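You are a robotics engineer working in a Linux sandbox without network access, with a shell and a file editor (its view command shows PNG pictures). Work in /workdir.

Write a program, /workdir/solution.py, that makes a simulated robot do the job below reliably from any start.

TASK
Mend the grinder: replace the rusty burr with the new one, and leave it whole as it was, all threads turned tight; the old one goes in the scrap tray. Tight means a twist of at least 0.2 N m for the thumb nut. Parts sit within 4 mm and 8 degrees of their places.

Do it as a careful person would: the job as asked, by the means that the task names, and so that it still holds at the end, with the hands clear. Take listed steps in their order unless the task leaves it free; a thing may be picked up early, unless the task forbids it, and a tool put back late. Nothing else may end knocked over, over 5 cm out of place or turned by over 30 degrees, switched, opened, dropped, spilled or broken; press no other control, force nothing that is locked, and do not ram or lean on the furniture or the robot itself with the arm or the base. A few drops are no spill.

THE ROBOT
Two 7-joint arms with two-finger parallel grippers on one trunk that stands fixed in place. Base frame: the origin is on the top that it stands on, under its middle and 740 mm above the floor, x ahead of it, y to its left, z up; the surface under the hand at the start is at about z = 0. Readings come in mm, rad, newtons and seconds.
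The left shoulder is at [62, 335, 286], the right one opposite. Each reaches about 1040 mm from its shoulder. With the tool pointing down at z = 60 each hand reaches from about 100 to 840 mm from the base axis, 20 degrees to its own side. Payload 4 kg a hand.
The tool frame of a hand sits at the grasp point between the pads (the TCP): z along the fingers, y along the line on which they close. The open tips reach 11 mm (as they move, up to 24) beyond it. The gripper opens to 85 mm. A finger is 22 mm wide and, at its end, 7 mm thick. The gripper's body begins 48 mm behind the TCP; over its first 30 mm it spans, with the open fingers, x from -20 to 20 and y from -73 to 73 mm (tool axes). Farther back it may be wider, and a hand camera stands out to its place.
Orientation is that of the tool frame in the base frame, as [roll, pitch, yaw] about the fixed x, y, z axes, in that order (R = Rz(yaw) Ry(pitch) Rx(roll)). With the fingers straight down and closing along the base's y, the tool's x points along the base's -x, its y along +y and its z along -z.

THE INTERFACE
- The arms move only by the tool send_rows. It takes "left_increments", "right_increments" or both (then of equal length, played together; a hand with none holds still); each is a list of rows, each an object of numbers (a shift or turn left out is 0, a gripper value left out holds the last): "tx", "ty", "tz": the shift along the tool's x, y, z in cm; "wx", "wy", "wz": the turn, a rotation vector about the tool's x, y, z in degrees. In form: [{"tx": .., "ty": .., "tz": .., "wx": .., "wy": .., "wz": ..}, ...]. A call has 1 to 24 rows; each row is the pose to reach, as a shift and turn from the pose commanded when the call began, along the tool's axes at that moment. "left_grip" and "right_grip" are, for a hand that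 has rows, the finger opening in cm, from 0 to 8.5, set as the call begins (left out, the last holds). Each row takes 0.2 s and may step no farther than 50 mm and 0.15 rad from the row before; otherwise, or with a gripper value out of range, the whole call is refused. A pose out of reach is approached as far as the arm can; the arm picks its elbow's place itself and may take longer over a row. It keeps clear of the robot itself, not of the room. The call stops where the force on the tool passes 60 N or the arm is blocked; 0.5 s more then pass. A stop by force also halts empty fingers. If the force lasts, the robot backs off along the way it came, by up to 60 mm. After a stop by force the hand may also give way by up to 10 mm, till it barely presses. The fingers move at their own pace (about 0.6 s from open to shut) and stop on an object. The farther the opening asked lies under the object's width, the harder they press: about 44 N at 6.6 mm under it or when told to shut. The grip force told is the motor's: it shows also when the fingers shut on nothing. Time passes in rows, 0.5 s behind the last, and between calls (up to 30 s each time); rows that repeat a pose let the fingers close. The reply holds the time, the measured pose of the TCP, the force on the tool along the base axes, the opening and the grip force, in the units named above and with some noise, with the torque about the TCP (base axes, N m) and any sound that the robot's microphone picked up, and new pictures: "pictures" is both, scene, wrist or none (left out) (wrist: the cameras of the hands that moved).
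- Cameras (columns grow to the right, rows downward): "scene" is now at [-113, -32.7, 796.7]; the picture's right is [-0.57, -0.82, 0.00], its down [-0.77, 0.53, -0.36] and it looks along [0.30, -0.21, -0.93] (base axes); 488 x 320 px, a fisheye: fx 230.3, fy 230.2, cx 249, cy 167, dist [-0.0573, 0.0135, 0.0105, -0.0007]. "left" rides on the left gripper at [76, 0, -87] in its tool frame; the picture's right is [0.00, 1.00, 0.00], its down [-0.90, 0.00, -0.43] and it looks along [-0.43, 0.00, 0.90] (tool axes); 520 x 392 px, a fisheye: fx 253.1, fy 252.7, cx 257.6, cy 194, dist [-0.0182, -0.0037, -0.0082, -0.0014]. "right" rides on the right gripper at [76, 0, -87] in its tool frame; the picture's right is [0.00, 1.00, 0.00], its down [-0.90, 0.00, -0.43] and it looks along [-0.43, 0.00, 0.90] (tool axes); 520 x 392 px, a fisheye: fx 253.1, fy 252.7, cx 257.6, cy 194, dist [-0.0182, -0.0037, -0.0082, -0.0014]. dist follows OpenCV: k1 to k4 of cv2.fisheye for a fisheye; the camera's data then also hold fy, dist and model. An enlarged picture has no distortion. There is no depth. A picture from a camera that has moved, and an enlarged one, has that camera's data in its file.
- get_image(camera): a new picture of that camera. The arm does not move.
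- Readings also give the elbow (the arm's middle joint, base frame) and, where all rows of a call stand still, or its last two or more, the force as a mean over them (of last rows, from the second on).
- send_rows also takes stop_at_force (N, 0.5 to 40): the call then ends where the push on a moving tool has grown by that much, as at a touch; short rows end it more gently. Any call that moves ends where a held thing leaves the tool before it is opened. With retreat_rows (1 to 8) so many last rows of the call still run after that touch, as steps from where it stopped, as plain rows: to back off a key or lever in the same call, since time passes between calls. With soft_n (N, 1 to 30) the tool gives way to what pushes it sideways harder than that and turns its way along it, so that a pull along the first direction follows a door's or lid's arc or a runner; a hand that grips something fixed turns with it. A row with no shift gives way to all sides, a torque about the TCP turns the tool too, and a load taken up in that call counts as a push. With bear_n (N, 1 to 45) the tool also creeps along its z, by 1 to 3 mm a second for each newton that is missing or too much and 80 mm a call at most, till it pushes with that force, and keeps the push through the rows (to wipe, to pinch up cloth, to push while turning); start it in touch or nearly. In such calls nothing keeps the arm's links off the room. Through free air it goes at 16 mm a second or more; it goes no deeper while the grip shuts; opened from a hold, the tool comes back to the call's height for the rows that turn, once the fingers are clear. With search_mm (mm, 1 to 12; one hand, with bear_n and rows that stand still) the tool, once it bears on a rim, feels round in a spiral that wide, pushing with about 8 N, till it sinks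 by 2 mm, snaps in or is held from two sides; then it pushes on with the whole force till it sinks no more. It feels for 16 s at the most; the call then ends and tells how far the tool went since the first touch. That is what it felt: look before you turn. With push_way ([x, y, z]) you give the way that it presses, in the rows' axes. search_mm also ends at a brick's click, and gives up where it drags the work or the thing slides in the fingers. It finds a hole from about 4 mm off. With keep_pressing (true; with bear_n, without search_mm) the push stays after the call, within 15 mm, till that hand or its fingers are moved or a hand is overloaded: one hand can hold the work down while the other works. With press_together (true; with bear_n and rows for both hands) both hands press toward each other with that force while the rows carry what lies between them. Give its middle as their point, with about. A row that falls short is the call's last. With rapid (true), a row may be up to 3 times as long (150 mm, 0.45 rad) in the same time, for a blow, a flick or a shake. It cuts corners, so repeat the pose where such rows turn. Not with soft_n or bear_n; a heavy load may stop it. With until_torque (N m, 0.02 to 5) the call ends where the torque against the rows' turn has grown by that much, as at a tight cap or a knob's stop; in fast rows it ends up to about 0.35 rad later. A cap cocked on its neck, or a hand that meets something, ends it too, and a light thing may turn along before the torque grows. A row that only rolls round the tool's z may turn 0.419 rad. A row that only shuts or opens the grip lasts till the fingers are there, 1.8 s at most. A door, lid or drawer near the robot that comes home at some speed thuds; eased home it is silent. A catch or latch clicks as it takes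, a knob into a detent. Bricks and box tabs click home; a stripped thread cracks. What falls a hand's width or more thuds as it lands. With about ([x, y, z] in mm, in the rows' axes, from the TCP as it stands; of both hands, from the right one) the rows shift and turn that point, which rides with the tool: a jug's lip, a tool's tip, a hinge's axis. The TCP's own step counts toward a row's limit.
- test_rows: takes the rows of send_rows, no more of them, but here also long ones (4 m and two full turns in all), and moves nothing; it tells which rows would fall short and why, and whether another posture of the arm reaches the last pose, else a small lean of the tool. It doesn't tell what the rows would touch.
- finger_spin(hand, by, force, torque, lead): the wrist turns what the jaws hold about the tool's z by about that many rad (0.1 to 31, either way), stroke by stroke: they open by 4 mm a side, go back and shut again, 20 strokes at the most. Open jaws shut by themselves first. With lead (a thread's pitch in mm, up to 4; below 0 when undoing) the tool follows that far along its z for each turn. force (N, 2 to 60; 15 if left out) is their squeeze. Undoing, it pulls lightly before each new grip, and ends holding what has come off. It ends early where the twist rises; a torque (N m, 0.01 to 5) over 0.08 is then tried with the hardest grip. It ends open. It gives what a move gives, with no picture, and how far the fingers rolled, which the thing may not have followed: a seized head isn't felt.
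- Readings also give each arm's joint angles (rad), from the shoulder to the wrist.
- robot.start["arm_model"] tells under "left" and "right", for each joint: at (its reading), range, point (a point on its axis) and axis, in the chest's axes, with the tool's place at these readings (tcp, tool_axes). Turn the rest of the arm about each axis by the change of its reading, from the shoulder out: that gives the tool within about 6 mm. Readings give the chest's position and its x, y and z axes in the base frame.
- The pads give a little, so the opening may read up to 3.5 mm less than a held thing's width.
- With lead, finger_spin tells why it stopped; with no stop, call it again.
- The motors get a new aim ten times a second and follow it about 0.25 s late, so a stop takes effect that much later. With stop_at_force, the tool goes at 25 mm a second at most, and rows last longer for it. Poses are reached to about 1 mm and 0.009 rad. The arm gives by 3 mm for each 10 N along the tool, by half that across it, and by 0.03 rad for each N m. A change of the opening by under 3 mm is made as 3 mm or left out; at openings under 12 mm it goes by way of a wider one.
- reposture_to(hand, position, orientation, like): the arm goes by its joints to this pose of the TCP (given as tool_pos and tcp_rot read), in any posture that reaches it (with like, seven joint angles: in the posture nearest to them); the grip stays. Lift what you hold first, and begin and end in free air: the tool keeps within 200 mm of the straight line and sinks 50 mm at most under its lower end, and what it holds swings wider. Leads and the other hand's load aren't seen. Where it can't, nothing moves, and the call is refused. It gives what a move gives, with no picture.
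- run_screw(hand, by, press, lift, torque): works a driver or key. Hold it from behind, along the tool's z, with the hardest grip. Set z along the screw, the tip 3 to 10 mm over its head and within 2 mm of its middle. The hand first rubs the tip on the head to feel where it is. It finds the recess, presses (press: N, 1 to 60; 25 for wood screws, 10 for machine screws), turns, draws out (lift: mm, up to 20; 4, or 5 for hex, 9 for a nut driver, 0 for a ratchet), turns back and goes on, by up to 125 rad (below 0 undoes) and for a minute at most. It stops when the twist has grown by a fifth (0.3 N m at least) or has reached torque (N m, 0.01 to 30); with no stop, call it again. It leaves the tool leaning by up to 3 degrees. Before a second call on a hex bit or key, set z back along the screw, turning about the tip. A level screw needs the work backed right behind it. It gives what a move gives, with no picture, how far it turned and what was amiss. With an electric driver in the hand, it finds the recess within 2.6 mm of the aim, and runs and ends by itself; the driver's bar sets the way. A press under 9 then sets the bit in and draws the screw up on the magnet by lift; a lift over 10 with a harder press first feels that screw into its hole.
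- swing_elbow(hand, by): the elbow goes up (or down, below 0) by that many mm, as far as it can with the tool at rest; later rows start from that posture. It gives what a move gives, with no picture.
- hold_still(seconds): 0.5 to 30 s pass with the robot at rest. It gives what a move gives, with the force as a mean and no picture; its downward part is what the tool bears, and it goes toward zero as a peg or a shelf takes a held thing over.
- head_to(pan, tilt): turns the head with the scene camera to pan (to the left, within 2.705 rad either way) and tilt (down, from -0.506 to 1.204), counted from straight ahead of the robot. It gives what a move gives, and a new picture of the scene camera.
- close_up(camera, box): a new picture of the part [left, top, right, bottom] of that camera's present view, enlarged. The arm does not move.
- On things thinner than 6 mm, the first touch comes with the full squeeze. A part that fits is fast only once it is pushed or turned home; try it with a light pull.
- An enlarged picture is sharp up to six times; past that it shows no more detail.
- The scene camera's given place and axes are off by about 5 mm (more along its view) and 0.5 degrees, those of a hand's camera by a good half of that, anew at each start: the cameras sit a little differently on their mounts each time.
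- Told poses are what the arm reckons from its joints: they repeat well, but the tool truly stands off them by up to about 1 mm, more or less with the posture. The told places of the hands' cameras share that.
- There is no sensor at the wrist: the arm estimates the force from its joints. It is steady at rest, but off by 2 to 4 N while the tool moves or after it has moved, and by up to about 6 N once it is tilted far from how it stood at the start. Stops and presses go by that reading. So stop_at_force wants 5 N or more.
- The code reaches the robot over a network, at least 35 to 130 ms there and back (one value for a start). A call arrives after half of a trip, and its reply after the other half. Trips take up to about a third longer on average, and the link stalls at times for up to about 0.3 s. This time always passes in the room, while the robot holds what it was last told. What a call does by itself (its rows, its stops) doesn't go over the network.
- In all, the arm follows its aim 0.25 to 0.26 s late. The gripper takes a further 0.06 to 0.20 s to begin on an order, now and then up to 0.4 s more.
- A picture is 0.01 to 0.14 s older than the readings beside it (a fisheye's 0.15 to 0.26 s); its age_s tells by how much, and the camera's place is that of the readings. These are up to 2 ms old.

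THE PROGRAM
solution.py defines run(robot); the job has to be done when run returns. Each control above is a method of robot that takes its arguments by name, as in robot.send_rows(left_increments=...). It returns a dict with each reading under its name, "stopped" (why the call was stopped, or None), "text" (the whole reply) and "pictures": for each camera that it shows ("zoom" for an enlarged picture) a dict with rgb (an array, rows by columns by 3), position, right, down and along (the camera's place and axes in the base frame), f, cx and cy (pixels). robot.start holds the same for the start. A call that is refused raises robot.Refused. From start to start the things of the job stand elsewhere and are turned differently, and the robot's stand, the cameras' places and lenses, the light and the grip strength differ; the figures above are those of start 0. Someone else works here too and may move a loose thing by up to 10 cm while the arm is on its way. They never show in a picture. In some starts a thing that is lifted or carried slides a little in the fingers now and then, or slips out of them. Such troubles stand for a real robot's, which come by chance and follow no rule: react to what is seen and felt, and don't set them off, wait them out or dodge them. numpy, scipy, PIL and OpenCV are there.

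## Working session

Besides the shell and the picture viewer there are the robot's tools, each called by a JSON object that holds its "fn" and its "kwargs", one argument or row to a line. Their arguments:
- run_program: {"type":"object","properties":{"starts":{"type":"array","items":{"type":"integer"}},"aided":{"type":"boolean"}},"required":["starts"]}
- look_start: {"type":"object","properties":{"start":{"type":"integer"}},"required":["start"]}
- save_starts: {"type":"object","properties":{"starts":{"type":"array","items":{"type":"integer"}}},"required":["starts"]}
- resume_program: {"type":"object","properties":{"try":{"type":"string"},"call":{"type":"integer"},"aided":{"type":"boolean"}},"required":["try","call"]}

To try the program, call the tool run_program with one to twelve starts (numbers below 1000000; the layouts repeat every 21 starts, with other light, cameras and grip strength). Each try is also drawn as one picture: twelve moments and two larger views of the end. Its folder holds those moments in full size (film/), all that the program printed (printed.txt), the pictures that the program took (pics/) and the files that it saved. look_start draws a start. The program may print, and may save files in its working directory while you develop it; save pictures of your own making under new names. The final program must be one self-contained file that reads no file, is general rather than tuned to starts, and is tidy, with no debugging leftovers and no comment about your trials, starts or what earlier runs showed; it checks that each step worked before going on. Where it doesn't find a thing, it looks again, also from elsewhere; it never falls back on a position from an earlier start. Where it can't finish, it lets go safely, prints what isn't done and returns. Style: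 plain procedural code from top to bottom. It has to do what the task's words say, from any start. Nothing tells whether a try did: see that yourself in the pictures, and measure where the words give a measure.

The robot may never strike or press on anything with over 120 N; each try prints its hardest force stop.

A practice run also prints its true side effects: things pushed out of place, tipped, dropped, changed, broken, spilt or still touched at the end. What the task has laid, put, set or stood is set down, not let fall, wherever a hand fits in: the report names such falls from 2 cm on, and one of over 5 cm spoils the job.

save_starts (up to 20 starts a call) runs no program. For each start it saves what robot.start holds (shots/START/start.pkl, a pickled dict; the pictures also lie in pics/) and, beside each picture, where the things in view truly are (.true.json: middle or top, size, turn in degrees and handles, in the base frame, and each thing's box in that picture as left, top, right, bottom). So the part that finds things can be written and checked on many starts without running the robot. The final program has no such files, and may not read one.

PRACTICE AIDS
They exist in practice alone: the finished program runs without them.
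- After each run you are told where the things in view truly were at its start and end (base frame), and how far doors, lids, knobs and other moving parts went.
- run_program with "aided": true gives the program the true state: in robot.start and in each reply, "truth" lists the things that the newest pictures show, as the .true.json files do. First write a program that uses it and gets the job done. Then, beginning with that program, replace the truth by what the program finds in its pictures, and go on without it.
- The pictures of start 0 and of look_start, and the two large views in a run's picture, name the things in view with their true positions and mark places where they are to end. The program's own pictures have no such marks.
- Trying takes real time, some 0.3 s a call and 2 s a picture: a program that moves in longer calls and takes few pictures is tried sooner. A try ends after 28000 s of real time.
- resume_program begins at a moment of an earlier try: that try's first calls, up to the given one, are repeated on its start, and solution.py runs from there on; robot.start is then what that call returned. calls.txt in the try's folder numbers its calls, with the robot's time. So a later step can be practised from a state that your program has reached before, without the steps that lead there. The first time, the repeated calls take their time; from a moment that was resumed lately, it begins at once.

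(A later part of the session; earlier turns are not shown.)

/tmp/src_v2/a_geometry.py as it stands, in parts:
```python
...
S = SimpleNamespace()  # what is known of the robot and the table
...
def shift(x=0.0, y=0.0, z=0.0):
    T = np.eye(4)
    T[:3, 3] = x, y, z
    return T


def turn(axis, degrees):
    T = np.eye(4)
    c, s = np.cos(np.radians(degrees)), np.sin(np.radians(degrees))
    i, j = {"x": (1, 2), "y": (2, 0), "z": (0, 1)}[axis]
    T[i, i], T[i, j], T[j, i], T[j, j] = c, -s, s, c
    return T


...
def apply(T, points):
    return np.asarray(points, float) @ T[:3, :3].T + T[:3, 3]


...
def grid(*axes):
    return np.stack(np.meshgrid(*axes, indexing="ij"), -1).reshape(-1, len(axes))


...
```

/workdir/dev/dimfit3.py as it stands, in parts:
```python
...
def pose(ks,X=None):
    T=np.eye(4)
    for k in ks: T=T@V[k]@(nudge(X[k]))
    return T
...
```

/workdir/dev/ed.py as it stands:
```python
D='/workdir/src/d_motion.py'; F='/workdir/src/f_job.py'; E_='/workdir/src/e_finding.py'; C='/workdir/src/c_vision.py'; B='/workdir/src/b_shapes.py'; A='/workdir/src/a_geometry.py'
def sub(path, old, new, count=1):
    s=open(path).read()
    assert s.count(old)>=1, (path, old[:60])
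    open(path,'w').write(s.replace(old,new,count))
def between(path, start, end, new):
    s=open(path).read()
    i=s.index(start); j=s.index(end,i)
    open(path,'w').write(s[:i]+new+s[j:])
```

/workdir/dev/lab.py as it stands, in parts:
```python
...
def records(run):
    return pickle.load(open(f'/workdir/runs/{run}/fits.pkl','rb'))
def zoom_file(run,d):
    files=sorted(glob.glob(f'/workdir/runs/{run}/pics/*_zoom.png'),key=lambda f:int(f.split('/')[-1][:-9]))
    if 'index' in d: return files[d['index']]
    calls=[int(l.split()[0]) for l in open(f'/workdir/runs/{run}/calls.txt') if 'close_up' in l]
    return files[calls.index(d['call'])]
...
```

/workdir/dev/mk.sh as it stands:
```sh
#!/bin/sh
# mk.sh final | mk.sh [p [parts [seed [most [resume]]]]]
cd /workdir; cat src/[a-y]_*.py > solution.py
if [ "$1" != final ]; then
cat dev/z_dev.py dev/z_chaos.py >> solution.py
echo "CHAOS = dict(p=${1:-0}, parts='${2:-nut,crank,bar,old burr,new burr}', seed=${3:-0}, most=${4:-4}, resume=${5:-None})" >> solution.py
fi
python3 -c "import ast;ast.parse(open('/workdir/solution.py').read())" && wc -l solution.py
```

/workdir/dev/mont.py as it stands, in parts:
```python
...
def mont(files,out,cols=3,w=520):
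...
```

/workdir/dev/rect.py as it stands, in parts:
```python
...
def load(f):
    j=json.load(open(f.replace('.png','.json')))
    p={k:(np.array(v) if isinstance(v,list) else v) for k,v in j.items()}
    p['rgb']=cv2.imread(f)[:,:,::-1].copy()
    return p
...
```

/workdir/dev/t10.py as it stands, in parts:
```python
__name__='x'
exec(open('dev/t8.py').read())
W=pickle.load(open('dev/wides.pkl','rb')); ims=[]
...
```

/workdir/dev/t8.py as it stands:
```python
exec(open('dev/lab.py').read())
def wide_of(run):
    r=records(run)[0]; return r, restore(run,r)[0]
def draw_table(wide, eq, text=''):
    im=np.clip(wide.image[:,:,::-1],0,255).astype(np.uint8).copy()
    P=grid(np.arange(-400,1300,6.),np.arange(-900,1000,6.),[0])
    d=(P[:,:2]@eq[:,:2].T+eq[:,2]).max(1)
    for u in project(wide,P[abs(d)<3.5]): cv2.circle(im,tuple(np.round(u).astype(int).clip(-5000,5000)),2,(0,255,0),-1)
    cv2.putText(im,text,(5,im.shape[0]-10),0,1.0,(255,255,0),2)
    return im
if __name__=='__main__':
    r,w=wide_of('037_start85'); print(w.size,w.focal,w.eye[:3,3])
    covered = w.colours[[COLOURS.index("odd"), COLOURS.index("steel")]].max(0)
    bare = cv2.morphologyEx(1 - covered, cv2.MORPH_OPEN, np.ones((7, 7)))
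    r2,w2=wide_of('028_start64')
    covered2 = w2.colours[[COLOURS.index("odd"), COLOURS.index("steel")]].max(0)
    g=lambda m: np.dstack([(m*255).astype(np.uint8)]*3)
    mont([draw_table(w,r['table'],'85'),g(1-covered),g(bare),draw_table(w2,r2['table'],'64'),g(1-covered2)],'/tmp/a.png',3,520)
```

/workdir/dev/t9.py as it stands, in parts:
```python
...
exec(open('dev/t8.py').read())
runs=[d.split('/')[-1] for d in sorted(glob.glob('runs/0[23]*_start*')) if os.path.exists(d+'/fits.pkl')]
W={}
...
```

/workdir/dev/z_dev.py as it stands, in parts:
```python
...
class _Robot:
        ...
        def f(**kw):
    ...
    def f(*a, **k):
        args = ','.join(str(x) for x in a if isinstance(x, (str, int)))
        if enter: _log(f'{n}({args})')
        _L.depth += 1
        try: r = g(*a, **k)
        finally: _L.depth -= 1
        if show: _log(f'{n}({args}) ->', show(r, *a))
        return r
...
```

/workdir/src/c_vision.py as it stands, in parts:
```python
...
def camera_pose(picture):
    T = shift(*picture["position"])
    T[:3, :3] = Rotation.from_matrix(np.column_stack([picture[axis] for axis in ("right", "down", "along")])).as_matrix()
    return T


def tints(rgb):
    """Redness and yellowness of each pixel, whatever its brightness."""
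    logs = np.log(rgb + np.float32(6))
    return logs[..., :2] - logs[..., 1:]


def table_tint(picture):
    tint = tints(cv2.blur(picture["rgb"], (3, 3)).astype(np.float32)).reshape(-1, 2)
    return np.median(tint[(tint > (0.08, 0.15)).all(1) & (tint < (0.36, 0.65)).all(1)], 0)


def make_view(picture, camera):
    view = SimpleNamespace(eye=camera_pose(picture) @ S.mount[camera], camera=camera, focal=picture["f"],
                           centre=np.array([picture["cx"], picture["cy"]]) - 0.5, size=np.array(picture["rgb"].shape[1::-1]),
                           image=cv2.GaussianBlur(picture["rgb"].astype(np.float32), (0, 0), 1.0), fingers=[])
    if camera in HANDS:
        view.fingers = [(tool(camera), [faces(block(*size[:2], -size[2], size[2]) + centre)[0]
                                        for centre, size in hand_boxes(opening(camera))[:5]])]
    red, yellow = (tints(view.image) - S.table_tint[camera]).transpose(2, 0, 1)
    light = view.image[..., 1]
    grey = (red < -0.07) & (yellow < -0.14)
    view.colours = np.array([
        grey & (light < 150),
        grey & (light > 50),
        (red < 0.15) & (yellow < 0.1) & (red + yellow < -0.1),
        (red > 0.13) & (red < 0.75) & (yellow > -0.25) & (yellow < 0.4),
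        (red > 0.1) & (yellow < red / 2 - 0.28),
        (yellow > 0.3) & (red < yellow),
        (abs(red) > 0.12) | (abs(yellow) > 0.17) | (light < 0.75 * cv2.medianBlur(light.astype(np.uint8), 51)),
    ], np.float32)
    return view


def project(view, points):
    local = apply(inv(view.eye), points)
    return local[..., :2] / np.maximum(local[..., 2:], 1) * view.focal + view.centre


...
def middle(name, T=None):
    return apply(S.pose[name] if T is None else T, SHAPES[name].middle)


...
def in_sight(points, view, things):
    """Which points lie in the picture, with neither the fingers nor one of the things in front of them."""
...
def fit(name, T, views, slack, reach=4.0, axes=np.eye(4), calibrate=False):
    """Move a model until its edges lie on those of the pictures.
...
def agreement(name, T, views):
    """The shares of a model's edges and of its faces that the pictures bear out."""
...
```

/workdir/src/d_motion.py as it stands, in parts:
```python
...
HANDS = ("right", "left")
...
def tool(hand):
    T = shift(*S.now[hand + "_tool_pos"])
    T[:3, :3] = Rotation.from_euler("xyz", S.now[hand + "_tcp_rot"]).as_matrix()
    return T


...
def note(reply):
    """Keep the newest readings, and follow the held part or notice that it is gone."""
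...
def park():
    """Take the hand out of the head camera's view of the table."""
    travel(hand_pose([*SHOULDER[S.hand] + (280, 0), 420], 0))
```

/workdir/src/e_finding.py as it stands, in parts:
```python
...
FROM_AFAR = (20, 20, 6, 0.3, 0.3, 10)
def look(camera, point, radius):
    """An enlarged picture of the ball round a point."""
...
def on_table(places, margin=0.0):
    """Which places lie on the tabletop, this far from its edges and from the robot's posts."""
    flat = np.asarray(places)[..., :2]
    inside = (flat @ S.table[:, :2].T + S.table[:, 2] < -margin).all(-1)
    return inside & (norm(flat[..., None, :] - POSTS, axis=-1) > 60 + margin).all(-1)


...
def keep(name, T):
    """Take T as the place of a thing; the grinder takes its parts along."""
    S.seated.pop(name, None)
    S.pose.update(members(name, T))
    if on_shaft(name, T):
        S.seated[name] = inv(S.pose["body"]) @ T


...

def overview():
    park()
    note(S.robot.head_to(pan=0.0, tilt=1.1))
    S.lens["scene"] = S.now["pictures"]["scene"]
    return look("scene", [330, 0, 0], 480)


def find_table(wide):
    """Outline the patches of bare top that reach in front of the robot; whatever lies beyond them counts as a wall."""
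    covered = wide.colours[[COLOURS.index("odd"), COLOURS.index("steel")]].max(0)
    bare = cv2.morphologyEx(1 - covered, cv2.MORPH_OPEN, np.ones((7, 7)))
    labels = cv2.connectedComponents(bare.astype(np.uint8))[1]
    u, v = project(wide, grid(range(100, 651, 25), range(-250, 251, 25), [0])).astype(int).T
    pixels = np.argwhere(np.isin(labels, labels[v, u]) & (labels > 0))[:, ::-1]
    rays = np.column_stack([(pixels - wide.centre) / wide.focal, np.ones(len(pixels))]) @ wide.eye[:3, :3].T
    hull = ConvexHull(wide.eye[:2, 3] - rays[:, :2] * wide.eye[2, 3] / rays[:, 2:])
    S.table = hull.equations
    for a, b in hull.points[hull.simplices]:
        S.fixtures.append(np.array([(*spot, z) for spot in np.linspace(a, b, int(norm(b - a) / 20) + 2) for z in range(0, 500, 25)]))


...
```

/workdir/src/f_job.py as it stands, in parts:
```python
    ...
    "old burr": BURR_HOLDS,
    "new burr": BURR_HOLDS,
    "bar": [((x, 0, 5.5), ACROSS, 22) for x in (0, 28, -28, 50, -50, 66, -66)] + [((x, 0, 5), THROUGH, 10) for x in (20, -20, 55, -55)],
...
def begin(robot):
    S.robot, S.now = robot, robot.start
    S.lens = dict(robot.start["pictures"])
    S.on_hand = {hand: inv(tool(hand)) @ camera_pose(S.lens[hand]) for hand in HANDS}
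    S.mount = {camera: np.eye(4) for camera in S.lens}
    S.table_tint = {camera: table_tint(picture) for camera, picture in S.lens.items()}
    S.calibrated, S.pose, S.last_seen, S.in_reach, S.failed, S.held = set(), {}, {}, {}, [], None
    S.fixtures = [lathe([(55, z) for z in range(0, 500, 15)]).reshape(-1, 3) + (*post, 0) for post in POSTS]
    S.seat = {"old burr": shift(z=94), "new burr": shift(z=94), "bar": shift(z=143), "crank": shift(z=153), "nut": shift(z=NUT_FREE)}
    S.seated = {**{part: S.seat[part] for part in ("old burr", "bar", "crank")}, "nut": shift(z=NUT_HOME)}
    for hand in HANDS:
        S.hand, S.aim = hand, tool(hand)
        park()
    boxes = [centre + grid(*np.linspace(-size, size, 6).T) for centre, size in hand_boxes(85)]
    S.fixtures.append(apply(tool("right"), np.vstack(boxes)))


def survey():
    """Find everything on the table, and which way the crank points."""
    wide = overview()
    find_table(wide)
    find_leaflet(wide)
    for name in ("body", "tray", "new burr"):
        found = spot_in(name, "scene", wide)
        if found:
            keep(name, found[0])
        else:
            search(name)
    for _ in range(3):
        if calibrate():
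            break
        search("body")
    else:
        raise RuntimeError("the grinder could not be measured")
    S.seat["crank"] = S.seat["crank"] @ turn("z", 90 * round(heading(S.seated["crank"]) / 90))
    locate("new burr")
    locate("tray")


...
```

View /tmp/a.png

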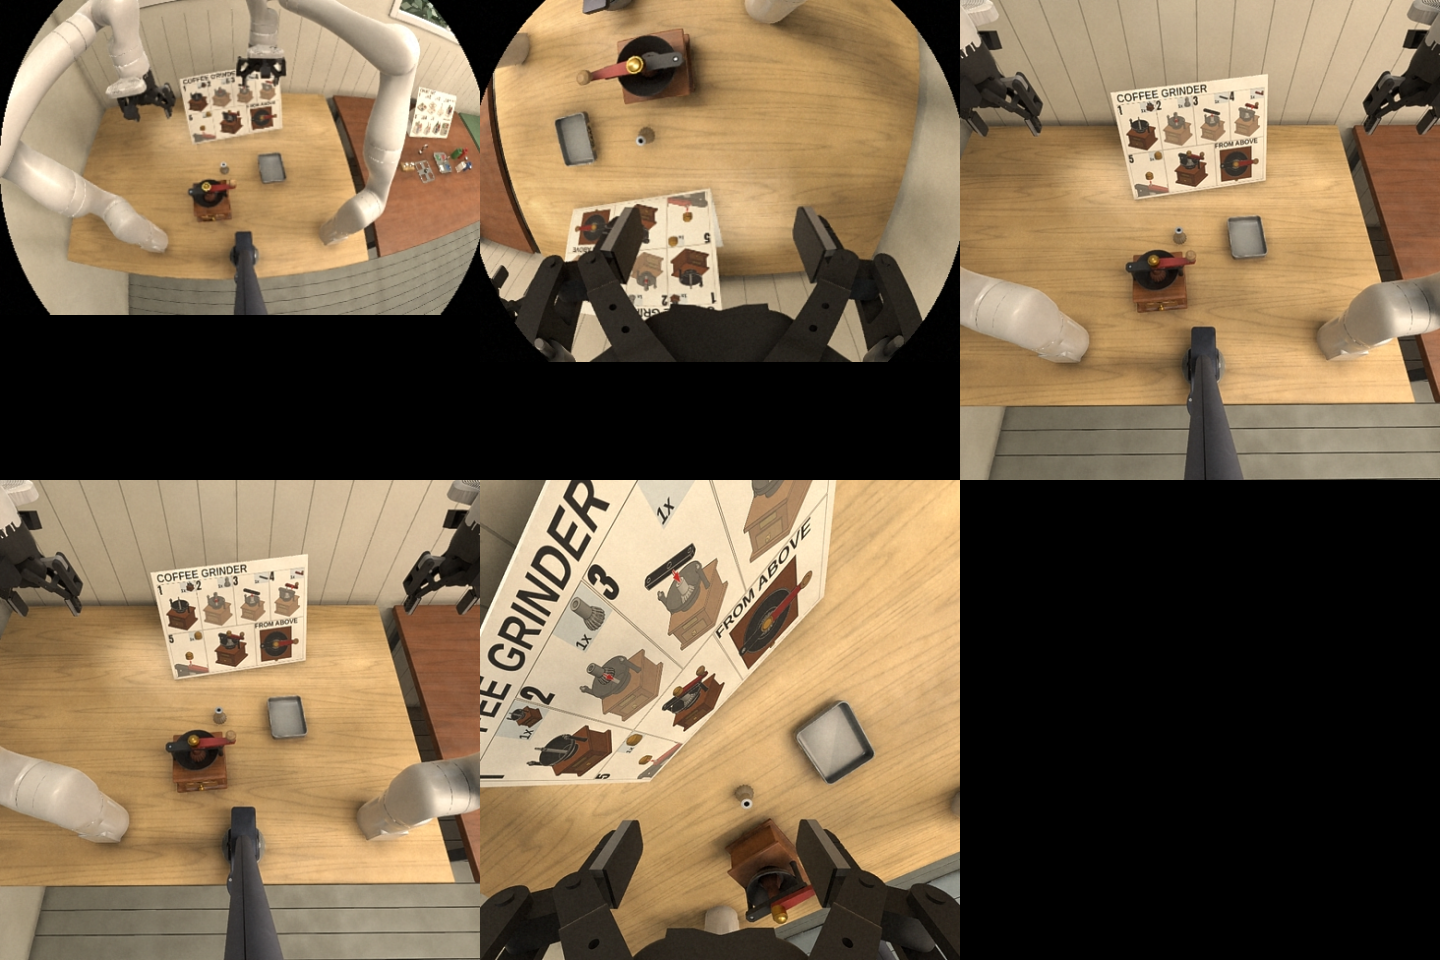

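```bash
cd /workdir && cat > dev/t11.py <<'E'
__name__='x'
exec(open('dev/t8.py').read())
def pic(f):
    j=json.load(open(f.replace('.png','.json'))); j['rgb']=cv2.imread(f)[:,:,::-1].copy(); return j
def true_tint(j):
    S.mount={'scene':np.eye(4)}; S.table_tint={'scene':np.zeros(2)}
    w=make_view(j,'scene'); u,v=project(w,grid(range(100,451,10),range(-250,251,10),[0])).astype(int).T
    return np.median(w.image[v,u],0), np.median(tints(w.image)[v,u],0)
seen={}
for d in sorted(glob.glob('runs/0[23]*_start*')):
    try: r=records(d[5:])[0]
    except Exception: continue
    if r['name']!='leaflet' or r['views'][0]['camera']!='scene': continue
    seen[int(d.split('start')[1])]=(d,r)
rows=[]
for n,(d,r) in sorted(seen.items()):
    j=pic(zoom_file(d[5:],r['views'][0])); rgb,t=true_tint(j)
    rows.append((n,*t,*(r['tint']['scene']-t),*(r['tint']['left']-t),*(r['tint']['right']-t)))
rows=np.array(rows); print('n true | scene err | left-true | right-true')
print(rows[(abs(rows[:,3:5]).max(1)>0.025)|(abs(rows[:,5:7]).max(1)>0.09)]); print(rows[:,1:].min(0),rows[:,1:].max(0),rows[:,1:].std(0))
pickle.dump({n:d for n,(d,r) in seen.items()},open('dev/seen.pkl','wb'))
E
python3 dev/t11.py; ls shots | wc -l
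```

```text
n true | scene err | left-true | right-true
[[ 0.    0.26  0.39 -0.04 -0.11 -0.08 -0.07 -0.08 -0.09]
 [ 1.    0.19  0.33 -0.   -0.03 -0.   -0.05  0.03  0.  ]
 [12.    0.22  0.36 -0.01 -0.03 -0.07 -0.02 -0.05 -0.03]
 [16.    0.22  0.36 -0.01 -0.03 -0.02 -0.04 -0.02 -0.03]
 [43.    0.09  0.25  0.02  0.03  0.09  0.04  0.08  0.03]
 [47.    0.23  0.34 -0.01 -0.03 -0.04 -0.04 -0.04 -0.02]
 [63.    0.25  0.36 -0.02 -0.04 -0.08 -0.06 -0.05 -0.06]
 [68.    0.23  0.36 -0.01 -0.03 -0.03 -0.05 -0.02 -0.06]
 [75.    0.21  0.4  -0.   -0.04 -0.02 -0.06 -0.02 -0.1 ]
 [86.    0.23  0.41 -0.08 -0.19 -0.02 -0.04 -0.03 -0.08]
 [95.    0.26  0.37 -0.02 -0.04 -0.12 -0.1  -0.06 -0.09]]
[ 0.09  0.25 -0.08 -0.19 -0.12 -0.1  -0.09 -0.11] [0.26 0.41 0.02 0.03 0.09 0.07 0.09 0.05] [0.03 0.03 0.01 0.03 0.04 0.03 0.03 0.03]
21
```

```bash
cd /workdir && cat > dev/t12.py <<'E'
__name__='x'
exec(open('dev/t8.py').read())
def pic(f):
    j=json.load(open(f.replace('.png','.json'))); j['rgb']=cv2.imread(f)[:,:,::-1].copy(); return j
def fish(j,P):
    L=apply(inv(camera_pose(j)),P); r=np.hypot(L[:,0],L[:,1]); th=np.arctan2(r,L[:,2])
    return L[:,:2]/r[:,None]*th[:,None]*j['f']+(j['cx'],j['cy']), th
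rows=[]
for n,d in sorted(pickle.load(open('dev/seen.pkl','rb')).items()):
    R=records(d[5:]); loc=[]
    for r in R:
        if r['name'] in('new burr','crank','bar','nut') and r['views'][0]['camera']=='left' and r['T'][2,3]<1 and not r['held'] and r['q']>0.45:
            j=pic(zoom_file(d[5:],r['views'][0])); loc.append(np.median(tints(cv2.blur(j['rgb'],(3,3)).astype(np.float32))[:200].reshape(-1,2),0))
    if len(loc)<3: continue
    j=pic(d+'/pics/000_left.png'); uv,th=fish(j,grid(range(100,451,10),range(-250,251,10),[0]))
    ok=(th<0.85)&(uv[:,1]>3)&(uv[:,1]<220); u,v=uv[ok].astype(int).T
    new=np.median(tints(cv2.blur(j['rgb'],(3,3)).astype(np.float32))[v,u],0) if ok.sum()>200 else np.full(2,np.nan)
    t=np.median(loc,0); rows.append((n,*t,*(R[0]['tint']['left']-t),*(new-t),*np.std(loc,0)))
rows=np.array(rows); np.set_printoptions(precision=3)
print(len(rows),'local | old-local | geometric-local | spread'); print(np.nanmin(rows[:,1:],0)); print(np.nanmean(rows[:,1:],0)); print(np.nanmax(rows[:,1:],0)); print(np.nanstd(rows[:,1:],0))
E
python3 dev/t12.py; cat dev/t7.py
```

```text
73 local | old-local | geometric-local | spread
[ 0.092  0.183 -0.021 -0.068 -0.026 -0.134  0.002  0.004]
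[ 0.181  0.311  0.003  0.012 -0.002 -0.016  0.008  0.017]
[0.263 0.383 0.045 0.082 0.032 0.046 0.025 0.052]
[0.033 0.035 0.012 0.026 0.011 0.028 0.005 0.008]
exec(open('dev/lab.py').read())
out=[]
for d in sorted(glob.glob('runs/019_*')+glob.glob('runs/02[0-4]_*')):
    run=d[5:]
    if not os.path.exists(d+'/fits.pkl'): continue
    for r in records(run):
        t=r['truth'].get(NAMES[r['name']])
        if not t or r['views'][0]['camera']!='left' or r['name']=='leaflet': continue
        if norm(middle(r['name'],r['T'])-t['centre'])>(6 if r['name']=='body' else 3): continue
        if r['name']=='body' and np.random.rand()<0.7: continue
        try: views=restore(run,r)
        except Exception as e: continue
        v=views[0]; p=surface(members(r['name'],r['T']),v,400)
        if len(p)<10: continue
        u,w=np.round(project(v,p[:,:3])).astype(int).T
        out.append(dict(run=run,call=v.call,name=r['name'],ec=agreement(r['name'],r['T'],views),tint=(tints(v.image)-S.table_tint['left'])[w,u],light=v.image[w,u,1],col=p[:,3]))
pickle.dump(out,open('/tmp/col.pkl','wb'))
for n in NAMES:
    o=sorted([x for x in out if x['name']==n],key=lambda x:x['ec'][1])
    if o: print(n,len(o),[(x['run'],x['call'],round(x['ec'][0],2),round(x['ec'][1],2)) for x in o[:6]], '\n   edges', [(x['run'],x['call'],round(x['ec'][0],2)) for x in sorted(o,key=lambda x:x['ec'][0])[:6]])
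```

```bash
cd /workdir && python3 - <<'E'
exec(open('dev/ed.py').read())
between(C,'def table_tint(picture):','def make_view','')
between(E_,'def overview():','def find_table','''def overview():
    park()
    return look("scene", [330, 0, 0], 480)


def table_tint(camera):
    """The prevailing tint on the stretch of table right in front of the robot."""
    view = look(camera, [250, 0, 0], 330)
    points = grid(range(100, 401, 10), range(-300, 301, 10), [0])
    u, v = project(view, points[in_sight(points, view, {})]).astype(int).T
    tint = tints(view.image)[v, u]
    return np.median(tint[norm(tint - np.median(tint, 0), axis=1) < 0.12], 0)


''')
sub(F,'''    S.table_tint = {camera: table_tint(picture) for camera, picture in S.lens.items()}
''','''    S.table_tint = {camera: np.zeros(2) for camera in S.lens}
''')
sub(F,'''    wide = overview()
    find_table(wide)
''','''    note(S.robot.head_to(pan=0.0, tilt=1.1))
    S.lens["scene"] = S.now["pictures"]["scene"]
    for camera in ("scene", S.hand):
        S.table_tint[camera] = table_tint(camera)
    wide = overview()
    find_table(wide)
''')
E
dev/mk.sh; ls shots/0 shots/0/pics; cat shots/0/pics/000_scene.true.json | head -c 700; cat shots/0/pics/000_scene.json
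```

```text
1635 solution.py
shots/0:
pics
start.pkl

shots/0/pics:
000_left.json
000_left.png
000_left.true.json
000_right.json
000_right.png
000_right.true.json
000_scene.json
000_scene.png
000_scene.true.json
{"time_s": 0.0, "things": [{"name": "coffee grinder", "centre": [257.0, 125.0, 88.0], "size": [130.0, 137.0, 176.0], "yaw": -97.0, "tilt": 0, "foot_top_z": [0.0, 176.0], "box": [130, 163, 181, 213]}, {"name": "new burr", "centre": [398.0, 189.0, 24.0], "size": [40.0, 40.0, 48.0], "yaw": 90.0, "tilt": 0, "foot_top_z": [0.0, 48.0], "box": [127, 165, 139, 176]}, {"name": "bridge bar", "centre": [260.0, 124.0, 148.0], "size": [132.0, 22.0, 10.0], "yaw": -97.0, "tilt": 0, "foot_top_z": [143.0, 153.0], "box": [128, 171, 163, 190]}, {"name": "grinder crank", "centre": [255.0, 83.0, 174.0], "size": [106.0, 24.0, 41.0], "yaw": -97.0, "tilt": 0, "foot_top_z": [153.0, 194.0], "box": [144, 158, 170, 181{"position": [-113.0, -32.7, 796.7], "right": [-0.5708, -0.8211, 0.0], "down": [-0.7653, 0.532, -0.3624], "along": [0.2975, -0.2068, -0.932], "f": 230.3, "cx": 249.0, "cy": 167.0, "fy": 230.2, "dist": [-0.0573, 0.0135, 0.0105, -0.0007], "model": "fisheye", "age_s": 0.177}
```

{"fn": "save_starts", "kwargs": {
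  "starts": [200,201,202,203,204,205,206,207,208,209,210,211,212,213,214,215,216,217,218,219]
}}

```text
shots/200: start.pkl, pics/000_scene.true.json, pics/000_right.true.json, pics/000_left.true.json
shots/201: start.pkl, pics/000_scene.true.json, pics/000_right.true.json, pics/000_left.true.json
shots/202: start.pkl, pics/000_scene.true.json, pics/000_right.true.json, pics/000_left.true.json
shots/203: start.pkl, pics/000_scene.true.json, pics/000_right.true.json, pics/000_left.true.json
shots/204: start.pkl, pics/000_scene.true.json, pics/000_right.true.json, pics/000_left.true.json
shots/205: start.pkl, pics/000_scene.true.json, pics/000_right.true.json, pics/000_left.true.json
shots/206: start.pkl, pics/000_scene.true.json, pics/000_right.true.json, pics/000_left.true.json
shots/207: start.pkl, pics/000_scene.true.json, pics/000_right.true.json, pics/000_left.true.json
shots/208: start.pkl, pics/000_scene.true.json, pics/000_right.true.json, pics/000_left.true.json
shots/209: start.pkl, pics/000_scene.true.json, pics/000_right.true.json, pics/000_left.true.json
shots/210: start.pkl, pics/000_scene.true.json, pics/000_right.true.json, pics/000_left.true.json
shots/211: start.pkl, pics/000_scene.true.json, pics/000_right.true.json, pics/000_left.true.json
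shots/212: start.pkl, pics/000_scene.true.json, pics/000_right.true.json, pics/000_left.true.json
shots/213: start.pkl, pics/000_scene.true.json, pics/000_right.true.json, pics/000_left.true.json
shots/214: start.pkl, pics/000_scene.true.json, pics/000_right.true.json, pics/000_left.true.json
shots/215: start.pkl, pics/000_scene.true.json, pics/000_right.true.json, pics/000_left.true.json
shots/216: start.pkl, pics/000_scene.true.json, pics/000_right.true.json, pics/000_left.true.json
shots/217: start.pkl, pics/000_scene.true.json, pics/000_right.true.json, pics/000_left.true.json
shots/218: start.pkl, pics/000_scene.true.json, pics/000_right.true.json, pics/000_left.true.json
shots/219: start.pkl, pics/000_scene.true.json, pics/000_right.true.json, pics/000_left.true.json
```

{"fn": "save_starts", "kwargs": {
  "starts": [220,221,222,223,224,225,226,227,228,229,230,231,232,233,234,235,236,237,238,239]
}}

```text
shots/220: start.pkl, pics/000_scene.true.json, pics/000_right.true.json, pics/000_left.true.json
shots/221: start.pkl, pics/000_scene.true.json, pics/000_right.true.json, pics/000_left.true.json
shots/222: start.pkl, pics/000_scene.true.json, pics/000_right.true.json, pics/000_left.true.json
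shots/223: start.pkl, pics/000_scene.true.json, pics/000_right.true.json, pics/000_left.true.json
shots/224: start.pkl, pics/000_scene.true.json, pics/000_right.true.json, pics/000_left.true.json
shots/225: start.pkl, pics/000_scene.true.json, pics/000_right.true.json, pics/000_left.true.json
shots/226: start.pkl, pics/000_scene.true.json, pics/000_right.true.json, pics/000_left.true.json
shots/227: start.pkl, pics/000_scene.true.json, pics/000_right.true.json, pics/000_left.true.json
shots/228: start.pkl, pics/000_scene.true.json, pics/000_right.true.json, pics/000_left.true.json
shots/229: start.pkl, pics/000_scene.true.json, pics/000_right.true.json, pics/000_left.true.json
shots/230: start.pkl, pics/000_scene.true.json, pics/000_right.true.json, pics/000_left.true.json
shots/231: start.pkl, pics/000_scene.true.json, pics/000_right.true.json, pics/000_left.true.json
shots/232: start.pkl, pics/000_scene.true.json, pics/000_right.true.json, pics/000_left.true.json
shots/233: start.pkl, pics/000_scene.true.json, pics/000_right.true.json, pics/000_left.true.json
shots/234: start.pkl, pics/000_scene.true.json, pics/000_right.true.json, pics/000_left.true.json
shots/235: start.pkl, pics/000_scene.true.json, pics/000_right.true.json, pics/000_left.true.json
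shots/236: start.pkl, pics/000_scene.true.json, pics/000_right.true.json, pics/000_left.true.json
shots/237: start.pkl, pics/000_scene.true.json, pics/000_right.true.json, pics/000_left.true.json
shots/238: start.pkl, pics/000_scene.true.json, pics/000_right.true.json, pics/000_left.true.json
shots/239: start.pkl, pics/000_scene.true.json, pics/000_right.true.json, pics/000_left.true.json
```

{"fn": "save_starts", "kwargs": {
  "starts": [240,241,242,243,244,245,246,247,248,249,250,251,252,253,254,255,256,257,258,259]
}}

```text
shots/240: start.pkl, pics/000_scene.true.json, pics/000_right.true.json, pics/000_left.true.json
shots/241: start.pkl, pics/000_scene.true.json, pics/000_right.true.json, pics/000_left.true.json
shots/242: start.pkl, pics/000_scene.true.json, pics/000_right.true.json, pics/000_left.true.json
shots/243: start.pkl, pics/000_scene.true.json, pics/000_right.true.json, pics/000_left.true.json
shots/244: start.pkl, pics/000_scene.true.json, pics/000_right.true.json, pics/000_left.true.json
shots/245: start.pkl, pics/000_scene.true.json, pics/000_right.true.json, pics/000_left.true.json
shots/246: start.pkl, pics/000_scene.true.json, pics/000_right.true.json, pics/000_left.true.json
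shots/247: start.pkl, pics/000_scene.true.json, pics/000_right.true.json, pics/000_left.true.json
shots/248: start.pkl, pics/000_scene.true.json, pics/000_right.true.json, pics/000_left.true.json
shots/249: start.pkl, pics/000_scene.true.json, pics/000_right.true.json, pics/000_left.true.json
shots/250: start.pkl, pics/000_scene.true.json, pics/000_right.true.json, pics/000_left.true.json
shots/251: start.pkl, pics/000_scene.true.json, pics/000_right.true.json, pics/000_left.true.json
shots/252: start.pkl, pics/000_scene.true.json, pics/000_right.true.json, pics/000_left.true.json
shots/253: start.pkl, pics/000_scene.true.json, pics/000_right.true.json, pics/000_left.true.json
shots/254: start.pkl, pics/000_scene.true.json, pics/000_right.true.json, pics/000_left.true.json
shots/255: start.pkl, pics/000_scene.true.json, pics/000_right.true.json, pics/000_left.true.json
shots/256: start.pkl, pics/000_scene.true.json, pics/000_right.true.json, pics/000_left.true.json
shots/257: start.pkl, pics/000_scene.true.json, pics/000_right.true.json, pics/000_left.true.json
shots/258: start.pkl, pics/000_scene.true.json, pics/000_right.true.json, pics/000_left.true.json
shots/259: start.pkl, pics/000_scene.true.json, pics/000_right.true.json, pics/000_left.true.json
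```

{"fn": "save_starts", "kwargs": {
  "starts": [260,261,262,263,264,265,266,267,268,269,270,271,272,273,274,275,276,277,278,279]
}}

```text
shots/260: start.pkl, pics/000_scene.true.json, pics/000_right.true.json, pics/000_left.true.json
shots/261: start.pkl, pics/000_scene.true.json, pics/000_right.true.json, pics/000_left.true.json
shots/262: start.pkl, pics/000_scene.true.json, pics/000_right.true.json, pics/000_left.true.json
shots/263: start.pkl, pics/000_scene.true.json, pics/000_right.true.json, pics/000_left.true.json
shots/264: start.pkl, pics/000_scene.true.json, pics/000_right.true.json, pics/000_left.true.json
shots/265: start.pkl, pics/000_scene.true.json, pics/000_right.true.json, pics/000_left.true.json
shots/266: start.pkl, pics/000_scene.true.json, pics/000_right.true.json, pics/000_left.true.json
shots/267: start.pkl, pics/000_scene.true.json, pics/000_right.true.json, pics/000_left.true.json
shots/268: start.pkl, pics/000_scene.true.json, pics/000_right.true.json, pics/000_left.true.json
shots/269: start.pkl, pics/000_scene.true.json, pics/000_right.true.json, pics/000_left.true.json
shots/270: start.pkl, pics/000_scene.true.json, pics/000_right.true.json, pics/000_left.true.json
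shots/271: start.pkl, pics/000_scene.true.json, pics/000_right.true.json, pics/000_left.true.json
shots/272: start.pkl, pics/000_scene.true.json, pics/000_right.true.json, pics/000_left.true.json
shots/273: start.pkl, pics/000_scene.true.json, pics/000_right.true.json, pics/000_left.true.json
shots/274: start.pkl, pics/000_scene.true.json, pics/000_right.true.json, pics/000_left.true.json
shots/275: start.pkl, pics/000_scene.true.json, pics/000_right.true.json, pics/000_left.true.json
shots/276: start.pkl, pics/000_scene.true.json, pics/000_right.true.json, pics/000_left.true.json
shots/277: start.pkl, pics/000_scene.true.json, pics/000_right.true.json, pics/000_left.true.json
shots/278: start.pkl, pics/000_scene.true.json, pics/000_right.true.json, pics/000_left.true.json
shots/279: start.pkl, pics/000_scene.true.json, pics/000_right.true.json, pics/000_left.true.json
```

{"fn": "save_starts", "kwargs": {
  "starts": [280,281,282,283,284,285,286,287,288,289,290,291,292,293,294,295,296,297,298,299]
}}

```text
shots/280: start.pkl, pics/000_scene.true.json, pics/000_right.true.json, pics/000_left.true.json
shots/281: start.pkl, pics/000_scene.true.json, pics/000_right.true.json, pics/000_left.true.json
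shots/282: start.pkl, pics/000_scene.true.json, pics/000_right.true.json, pics/000_left.true.json
shots/283: start.pkl, pics/000_scene.true.json, pics/000_right.true.json, pics/000_left.true.json
shots/284: start.pkl, pics/000_scene.true.json, pics/000_right.true.json, pics/000_left.true.json
shots/285: start.pkl, pics/000_scene.true.json, pics/000_right.true.json, pics/000_left.true.json
shots/286: start.pkl, pics/000_scene.true.json, pics/000_right.true.json, pics/000_left.true.json
shots/287: start.pkl, pics/000_scene.true.json, pics/000_right.true.json, pics/000_left.true.json
shots/288: start.pkl, pics/000_scene.true.json, pics/000_right.true.json, pics/000_left.true.json
shots/289: start.pkl, pics/000_scene.true.json, pics/000_right.true.json, pics/000_left.true.json
shots/290: start.pkl, pics/000_scene.true.json, pics/000_right.true.json, pics/000_left.true.json
shots/291: start.pkl, pics/000_scene.true.json, pics/000_right.true.json, pics/000_left.true.json
shots/292: start.pkl, pics/000_scene.true.json, pics/000_right.true.json, pics/000_left.true.json
shots/293: start.pkl, pics/000_scene.true.json, pics/000_right.true.json, pics/000_left.true.json
shots/294: start.pkl, pics/000_scene.true.json, pics/000_right.true.json, pics/000_left.true.json
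shots/295: start.pkl, pics/000_scene.true.json, pics/000_right.true.json, pics/000_left.true.json
shots/296: start.pkl, pics/000_scene.true.json, pics/000_right.true.json, pics/000_left.true.json
shots/297: start.pkl, pics/000_scene.true.json, pics/000_right.true.json, pics/000_left.true.json
shots/298: start.pkl, pics/000_scene.true.json, pics/000_right.true.json, pics/000_left.true.json
shots/299: start.pkl, pics/000_scene.true.json, pics/000_right.true.json, pics/000_left.true.json
```

{"fn": "save_starts", "kwargs": {
  "starts": [300,301,302,303,304,305,306,307,308,309,310,311,312,313,314,315,316,317,318,319]
}}

```text
shots/300: start.pkl, pics/000_scene.true.json, pics/000_right.true.json, pics/000_left.true.json
shots/301: start.pkl, pics/000_scene.true.json, pics/000_right.true.json, pics/000_left.true.json
shots/302: start.pkl, pics/000_scene.true.json, pics/000_right.true.json, pics/000_left.true.json
shots/303: start.pkl, pics/000_scene.true.json, pics/000_right.true.json, pics/000_left.true.json
shots/304: start.pkl, pics/000_scene.true.json, pics/000_right.true.json, pics/000_left.true.json
shots/305: start.pkl, pics/000_scene.true.json, pics/000_right.true.json, pics/000_left.true.json
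shots/306: start.pkl, pics/000_scene.true.json, pics/000_right.true.json, pics/000_left.true.json
shots/307: start.pkl, pics/000_scene.true.json, pics/000_right.true.json, pics/000_left.true.json
shots/308: start.pkl, pics/000_scene.true.json, pics/000_right.true.json, pics/000_left.true.json
shots/309: start.pkl, pics/000_scene.true.json, pics/000_right.true.json, pics/000_left.true.json
shots/310: start.pkl, pics/000_scene.true.json, pics/000_right.true.json, pics/000_left.true.json
shots/311: start.pkl, pics/000_scene.true.json, pics/000_right.true.json, pics/000_left.true.json
shots/312: start.pkl, pics/000_scene.true.json, pics/000_right.true.json, pics/000_left.true.json
shots/313: start.pkl, pics/000_scene.true.json, pics/000_right.true.json, pics/000_left.true.json
shots/314: start.pkl, pics/000_scene.true.json, pics/000_right.true.json, pics/000_left.true.json
shots/315: start.pkl, pics/000_scene.true.json, pics/000_right.true.json, pics/000_left.true.json
shots/316: start.pkl, pics/000_scene.true.json, pics/000_right.true.json, pics/000_left.true.json
shots/317: start.pkl, pics/000_scene.true.json, pics/000_right.true.json, pics/000_left.true.json
shots/318: start.pkl, pics/000_scene.true.json, pics/000_right.true.json, pics/000_left.true.json
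shots/319: start.pkl, pics/000_scene.true.json, pics/000_right.true.json, pics/000_left.true.json
```

{"fn": "save_starts", "kwargs": {
  "starts": [320,321,322,323,324,325,326,327,328,329,330,331,332,333,334,335,336,337,338,339]
}}

```text
shots/320: start.pkl, pics/000_scene.true.json, pics/000_right.true.json, pics/000_left.true.json
shots/321: start.pkl, pics/000_scene.true.json, pics/000_right.true.json, pics/000_left.true.json
shots/322: start.pkl, pics/000_scene.true.json, pics/000_right.true.json, pics/000_left.true.json
shots/323: start.pkl, pics/000_scene.true.json, pics/000_right.true.json, pics/000_left.true.json
shots/324: start.pkl, pics/000_scene.true.json, pics/000_right.true.json, pics/000_left.true.json
shots/325: start.pkl, pics/000_scene.true.json, pics/000_right.true.json, pics/000_left.true.json
shots/326: start.pkl, pics/000_scene.true.json, pics/000_right.true.json, pics/000_left.true.json
shots/327: start.pkl, pics/000_scene.true.json, pics/000_right.true.json, pics/000_left.true.json
shots/328: start.pkl, pics/000_scene.true.json, pics/000_right.true.json, pics/000_left.true.json
shots/329: start.pkl, pics/000_scene.true.json, pics/000_right.true.json, pics/000_left.true.json
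shots/330: start.pkl, pics/000_scene.true.json, pics/000_right.true.json, pics/000_left.true.json
shots/331: start.pkl, pics/000_scene.true.json, pics/000_right.true.json, pics/000_left.true.json
shots/332: start.pkl, pics/000_scene.true.json, pics/000_right.true.json, pics/000_left.true.json
shots/333: start.pkl, pics/000_scene.true.json, pics/000_right.true.json, pics/000_left.true.json
shots/334: start.pkl, pics/000_scene.true.json, pics/000_right.true.json, pics/000_left.true.json
shots/335: start.pkl, pics/000_scene.true.json, pics/000_right.true.json, pics/000_left.true.json
shots/336: start.pkl, pics/000_scene.true.json, pics/000_right.true.json, pics/000_left.true.json
shots/337: start.pkl, pics/000_scene.true.json, pics/000_right.true.json, pics/000_left.true.json
shots/338: start.pkl, pics/000_scene.true.json, pics/000_right.true.json, pics/000_left.true.json
shots/339: start.pkl, pics/000_scene.true.json, pics/000_right.true.json, pics/000_left.true.json
```

{"fn": "save_starts", "kwargs": {
  "starts": [340,341,342,343,344,345,346,347,348,349,350,351,352,353,354,355,356,357,358,359]
}}

```text
shots/340: start.pkl, pics/000_scene.true.json, pics/000_right.true.json, pics/000_left.true.json
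shots/341: start.pkl, pics/000_scene.true.json, pics/000_right.true.json, pics/000_left.true.json
shots/342: start.pkl, pics/000_scene.true.json, pics/000_right.true.json, pics/000_left.true.json
shots/343: start.pkl, pics/000_scene.true.json, pics/000_right.true.json, pics/000_left.true.json
shots/344: start.pkl, pics/000_scene.true.json, pics/000_right.true.json, pics/000_left.true.json
shots/345: start.pkl, pics/000_scene.true.json, pics/000_right.true.json, pics/000_left.true.json
shots/346: start.pkl, pics/000_scene.true.json, pics/000_right.true.json, pics/000_left.true.json
shots/347: start.pkl, pics/000_scene.true.json, pics/000_right.true.json, pics/000_left.true.json
shots/348: start.pkl, pics/000_scene.true.json, pics/000_right.true.json, pics/000_left.true.json
shots/349: start.pkl, pics/000_scene.true.json, pics/000_right.true.json, pics/000_left.true.json
shots/350: start.pkl, pics/000_scene.true.json, pics/000_right.true.json, pics/000_left.true.json
shots/351: start.pkl, pics/000_scene.true.json, pics/000_right.true.json, pics/000_left.true.json
shots/352: start.pkl, pics/000_scene.true.json, pics/000_right.true.json, pics/000_left.true.json
shots/353: start.pkl, pics/000_scene.true.json, pics/000_right.true.json, pics/000_left.true.json
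shots/354: start.pkl, pics/000_scene.true.json, pics/000_right.true.json, pics/000_left.true.json
shots/355: start.pkl, pics/000_scene.true.json, pics/000_right.true.json, pics/000_left.true.json
shots/356: start.pkl, pics/000_scene.true.json, pics/000_right.true.json, pics/000_left.true.json
shots/357: start.pkl, pics/000_scene.true.json, pics/000_right.true.json, pics/000_left.true.json
shots/358: start.pkl, pics/000_scene.true.json, pics/000_right.true.json, pics/000_left.true.json
shots/359: start.pkl, pics/000_scene.true.json, pics/000_right.true.json, pics/000_left.true.json
```

```bash
cd /workdir && cat > dev/t13.py <<'E'
__name__='x'
exec(open('dev/t8.py').read())
class Zoomer:
    def close_up(s,camera,box):
        L=S.lens[camera]; K=np.array([[L['f'],0,L['cx']-.5],[0,L.get('fy',L['f']),L['cy']-.5],[0,0,1]]); Dd=np.array(L['dist'])
        c=np.array([(box[0]+box[2])/2,(box[1]+box[3])/2]); half=(box[2]-box[0])/2/L['f']
        o=(c-(L['cx'],L['cy']))/L['f']; th=norm(o)+1e-9; R=Rotation.from_rotvec(np.array([-o[1],o[0],0])).as_matrix()
        n=400; f=n/2/np.tan(half); P=np.array([[f,0,n/2-.5],[0,f,n/2-.5],[0,0,1]])
        m1,m2=cv2.fisheye.initUndistortRectifyMap(K,Dd,R.T,P,(n,n),cv2.CV_32FC1)
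        A=camera_pose(L)[:3,:3]@R
        return {'pictures':{'zoom':dict(rgb=cv2.remap(L['rgb'],m1,m2,cv2.INTER_CUBIC),position=L['position'],right=A[:,0],down=A[:,1],along=A[:,2],f=f,cx=n/2,cy=n/2)}}
def setup(n):
    st=pickle.load(open(f'shots/{n}/start.pkl','rb')); S.robot=Zoomer(); S.now=st; S.lens=dict(st['pictures']); S.hand='left'
    S.on_hand = {hand: inv(tool(hand)) @ camera_pose(S.lens[hand]) for hand in HANDS}
    S.mount={c:np.eye(4) for c in S.lens}; S.table_tint={c:np.zeros(2) for c in S.lens}; S.pose={}; S.seated={}; S.fixtures=[]; S.last_seen={}; S.calibrated=set(); S.held=None
    tr={}
    for c in ('scene','left','right'): tr.update({t['name']:t for t in json.load(open(f'shots/{n}/pics/000_{c}.true.json'))['things']})
    return tr
if True:
  out={}
  for n in list(range(200,360)):
    tr=setup(n); S.table_tint['scene']=t=table_tint('scene'); wide=look('scene',[330,0,0],480); find_table(wide)
    P=grid(range(100,401,10),range(-300,301,10),[0]); u,v=project(wide,P[in_sight(P,wide,{})]).astype(int).T
    light=np.percentile(wide.image[v,u,1],60); bare=1-wide.colours[[2,6]].max(0)[v,u].mean()
    xs=np.arange(0,2000,10.); far=xs[on_table(np.column_stack([xs,xs*0+150]))].max()
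    row=dict(t0=t[0],t1=t[1],light=light,bare=bare,far=far)
    if 'bridge bar' in tr and 'scrap tray' in tr:
        b=tr['bridge bar']; S.seated={'old burr':shift(z=94),'bar':shift(z=143),'crank':shift(z=153),'nut':shift(z=162)}
        B=shift(*b['centre'][:2],0)@turn('z',b['yaw']); keep('body',B); y=tr['scrap tray']; keep('tray',shift(*y['centre'][:2],0)@turn('z',y['yaw']))
        for name in ('body','tray'):
            w=[look('scene',middle(name),140)]; T=fit(name,S.pose[name],w,FROM_AFAR,10); row[name+'_e'],row[name+'_c']=agreement(name,T,w)
    lt=tints(cv2.blur(S.lens['left']['rgb'],(3,3)).astype(np.float32)); row['lmax']=np.percentile(S.lens['left']['rgb'][...,1],90)
    row['sharp']=cv2.Laplacian(S.lens['left']['rgb'][330:,200:320,1].astype(np.float32),-1).std()
    row['lsharp']=np.percentile(abs(cv2.Laplacian(cv2.blur(S.lens['left']['rgb'][200:330,100:420,1].astype(np.float32),(2,2)),-1)),99.5)/row['lmax']
    out[n]=row
  pickle.dump(out,open('dev/light.pkl','wb'))
  for k in out[200]:
    v=sorted((r[k],n) for n,r in out.items() if k in r); f=lambda L:' '.join(f'{n}:{x:.2f}' for x,n in L)
    print(k,'|',f(v[:5]),'| med %.2f |'%v[len(v)//2][0],f(v[-4:]))
E
time python3 dev/t13.py
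```

```text
Traceback (most recent call last):
  File "/workdir/dev/t13.py", line 22, in <module>
    tr=setup(n); S.table_tint['scene']=t=table_tint('scene'); wide=look('scene',[330,0,0],480); find_table(wide)
                                                                                                ~~~~~~~~~~^^^^^^
  File "/workdir/src/e_finding.py", line 256, in find_table
    pixels = np.argwhere(np.isin(labels, labels[v, u]) & (labels > 0))[:, ::-1]
                                         ~~~~~~^^^^^^
IndexError: index 426 is out of bounds for axis 0 with size 400

real	0m0.609s
user	0m0.524s
sys	0m0.052s
```

```bash
cd /workdir && python3 - <<'E'
exec(open('dev/ed.py').read())
between(E_,'def table_tint(camera):','def find_table','''def foreground(view, depth):
    """The rows and columns in which a picture shows the stretch of table in front of the robot."""
    points = grid(range(100, depth, 10), range(-280, 281, 10), [0])
    return tuple(project(view, points[in_sight(points, view, {})]).astype(int).T[::-1])


def table_tint(camera):
    view = look(camera, [250, 0, 0], 330)
    tint = tints(view.image)[foreground(view, 400)]
    return np.median(tint[norm(tint - np.median(tint, 0), axis=1) < 0.12], 0)


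''')
sub(E_,'''    u, v = project(wide, grid(range(100, 651, 25), range(-250, 251, 25), [0])).astype(int).T
    pixels = np.argwhere(np.isin(labels, labels[v, u]) & (labels > 0))[:, ::-1]
''','''    pixels = np.argwhere(np.isin(labels, labels[foreground(wide, 650)]) & (labels > 0))[:, ::-1]
''')
E
time python3 dev/t13.py
```

```text
t0 | 336:-0.06 314:0.06 350:0.11 244:0.13 246:0.13 | med 0.20 | 332:0.27 308:0.27 321:0.27 267:0.28
t1 | 336:0.20 358:0.24 311:0.27 211:0.28 350:0.28 | med 0.35 | 357:0.42 265:0.43 221:0.43 332:0.45
light | 226:105.52 221:107.44 209:111.22 311:111.95 249:113.43 | med 130.71 | 276:154.93 232:158.80 214:163.88 358:166.38
bare | 303:0.58 240:0.59 324:0.60 219:0.63 345:0.63 | med 0.81 | 249:0.89 291:0.90 354:0.90 333:0.91
far | 311:530.00 240:690.00 315:690.00 219:700.00 303:700.00 | med 790.00 | 211:880.00 316:880.00 253:890.00 337:890.00
body_e | 287:0.16 311:0.17 248:0.17 346:0.18 249:0.18 | med 0.23 | 358:0.29 336:0.30 212:0.30 297:0.30
body_c | 276:0.52 337:0.52 274:0.53 316:0.53 295:0.54 | med 0.65 | 280:0.72 263:0.73 323:0.73 327:0.75
tray_e | 307:0.16 328:0.17 259:0.17 244:0.17 217:0.17 | med 0.25 | 212:0.32 205:0.32 335:0.32 336:0.32
tray_c | 232:0.73 253:0.73 274:0.73 211:0.74 319:0.74 | med 0.87 | 263:0.97 330:0.98 347:0.98 324:0.98
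lmax | 229:135.00 259:135.00 222:146.00 255:148.00 350:148.00 | med 177.00 | 262:225.00 289:226.00 268:236.00 280:237.00
sharp | 222:5.36 358:5.50 342:6.45 233:6.56 353:6.75 | med 11.16 | 349:21.72 211:21.99 249:22.08 338:24.51
lsharp | 323:0.09 321:0.10 237:0.10 346:0.10 222:0.10 | med 0.22 | 220:0.42 300:0.42 274:0.43 336:0.46
real	0m18.332s
user	0m18.976s
sys	0m0.192s
```

```bash
cd /workdir && cat > dev/t14.py <<'E'
src=open('dev/t13.py').read().split('if True:')[0]; exec(src)
ims=[]
for n in (336,314,358,332,267,311,303,240,324,229,280,222):
    setup(n); S.table_tint['scene']=table_tint('scene'); wide=look('scene',[330,0,0],480); find_table(wide)
    im=draw_table(wide,S.table,f'{n}'); m=wide.colours[[2,6]].max(0)>0; im[m]=im[m]*0.6+np.array([100,0,0]); ims.append(im)
mont(ims,'/tmp/a.png',6,300)
E
python3 dev/t14.py
```

```text
(no output)
```

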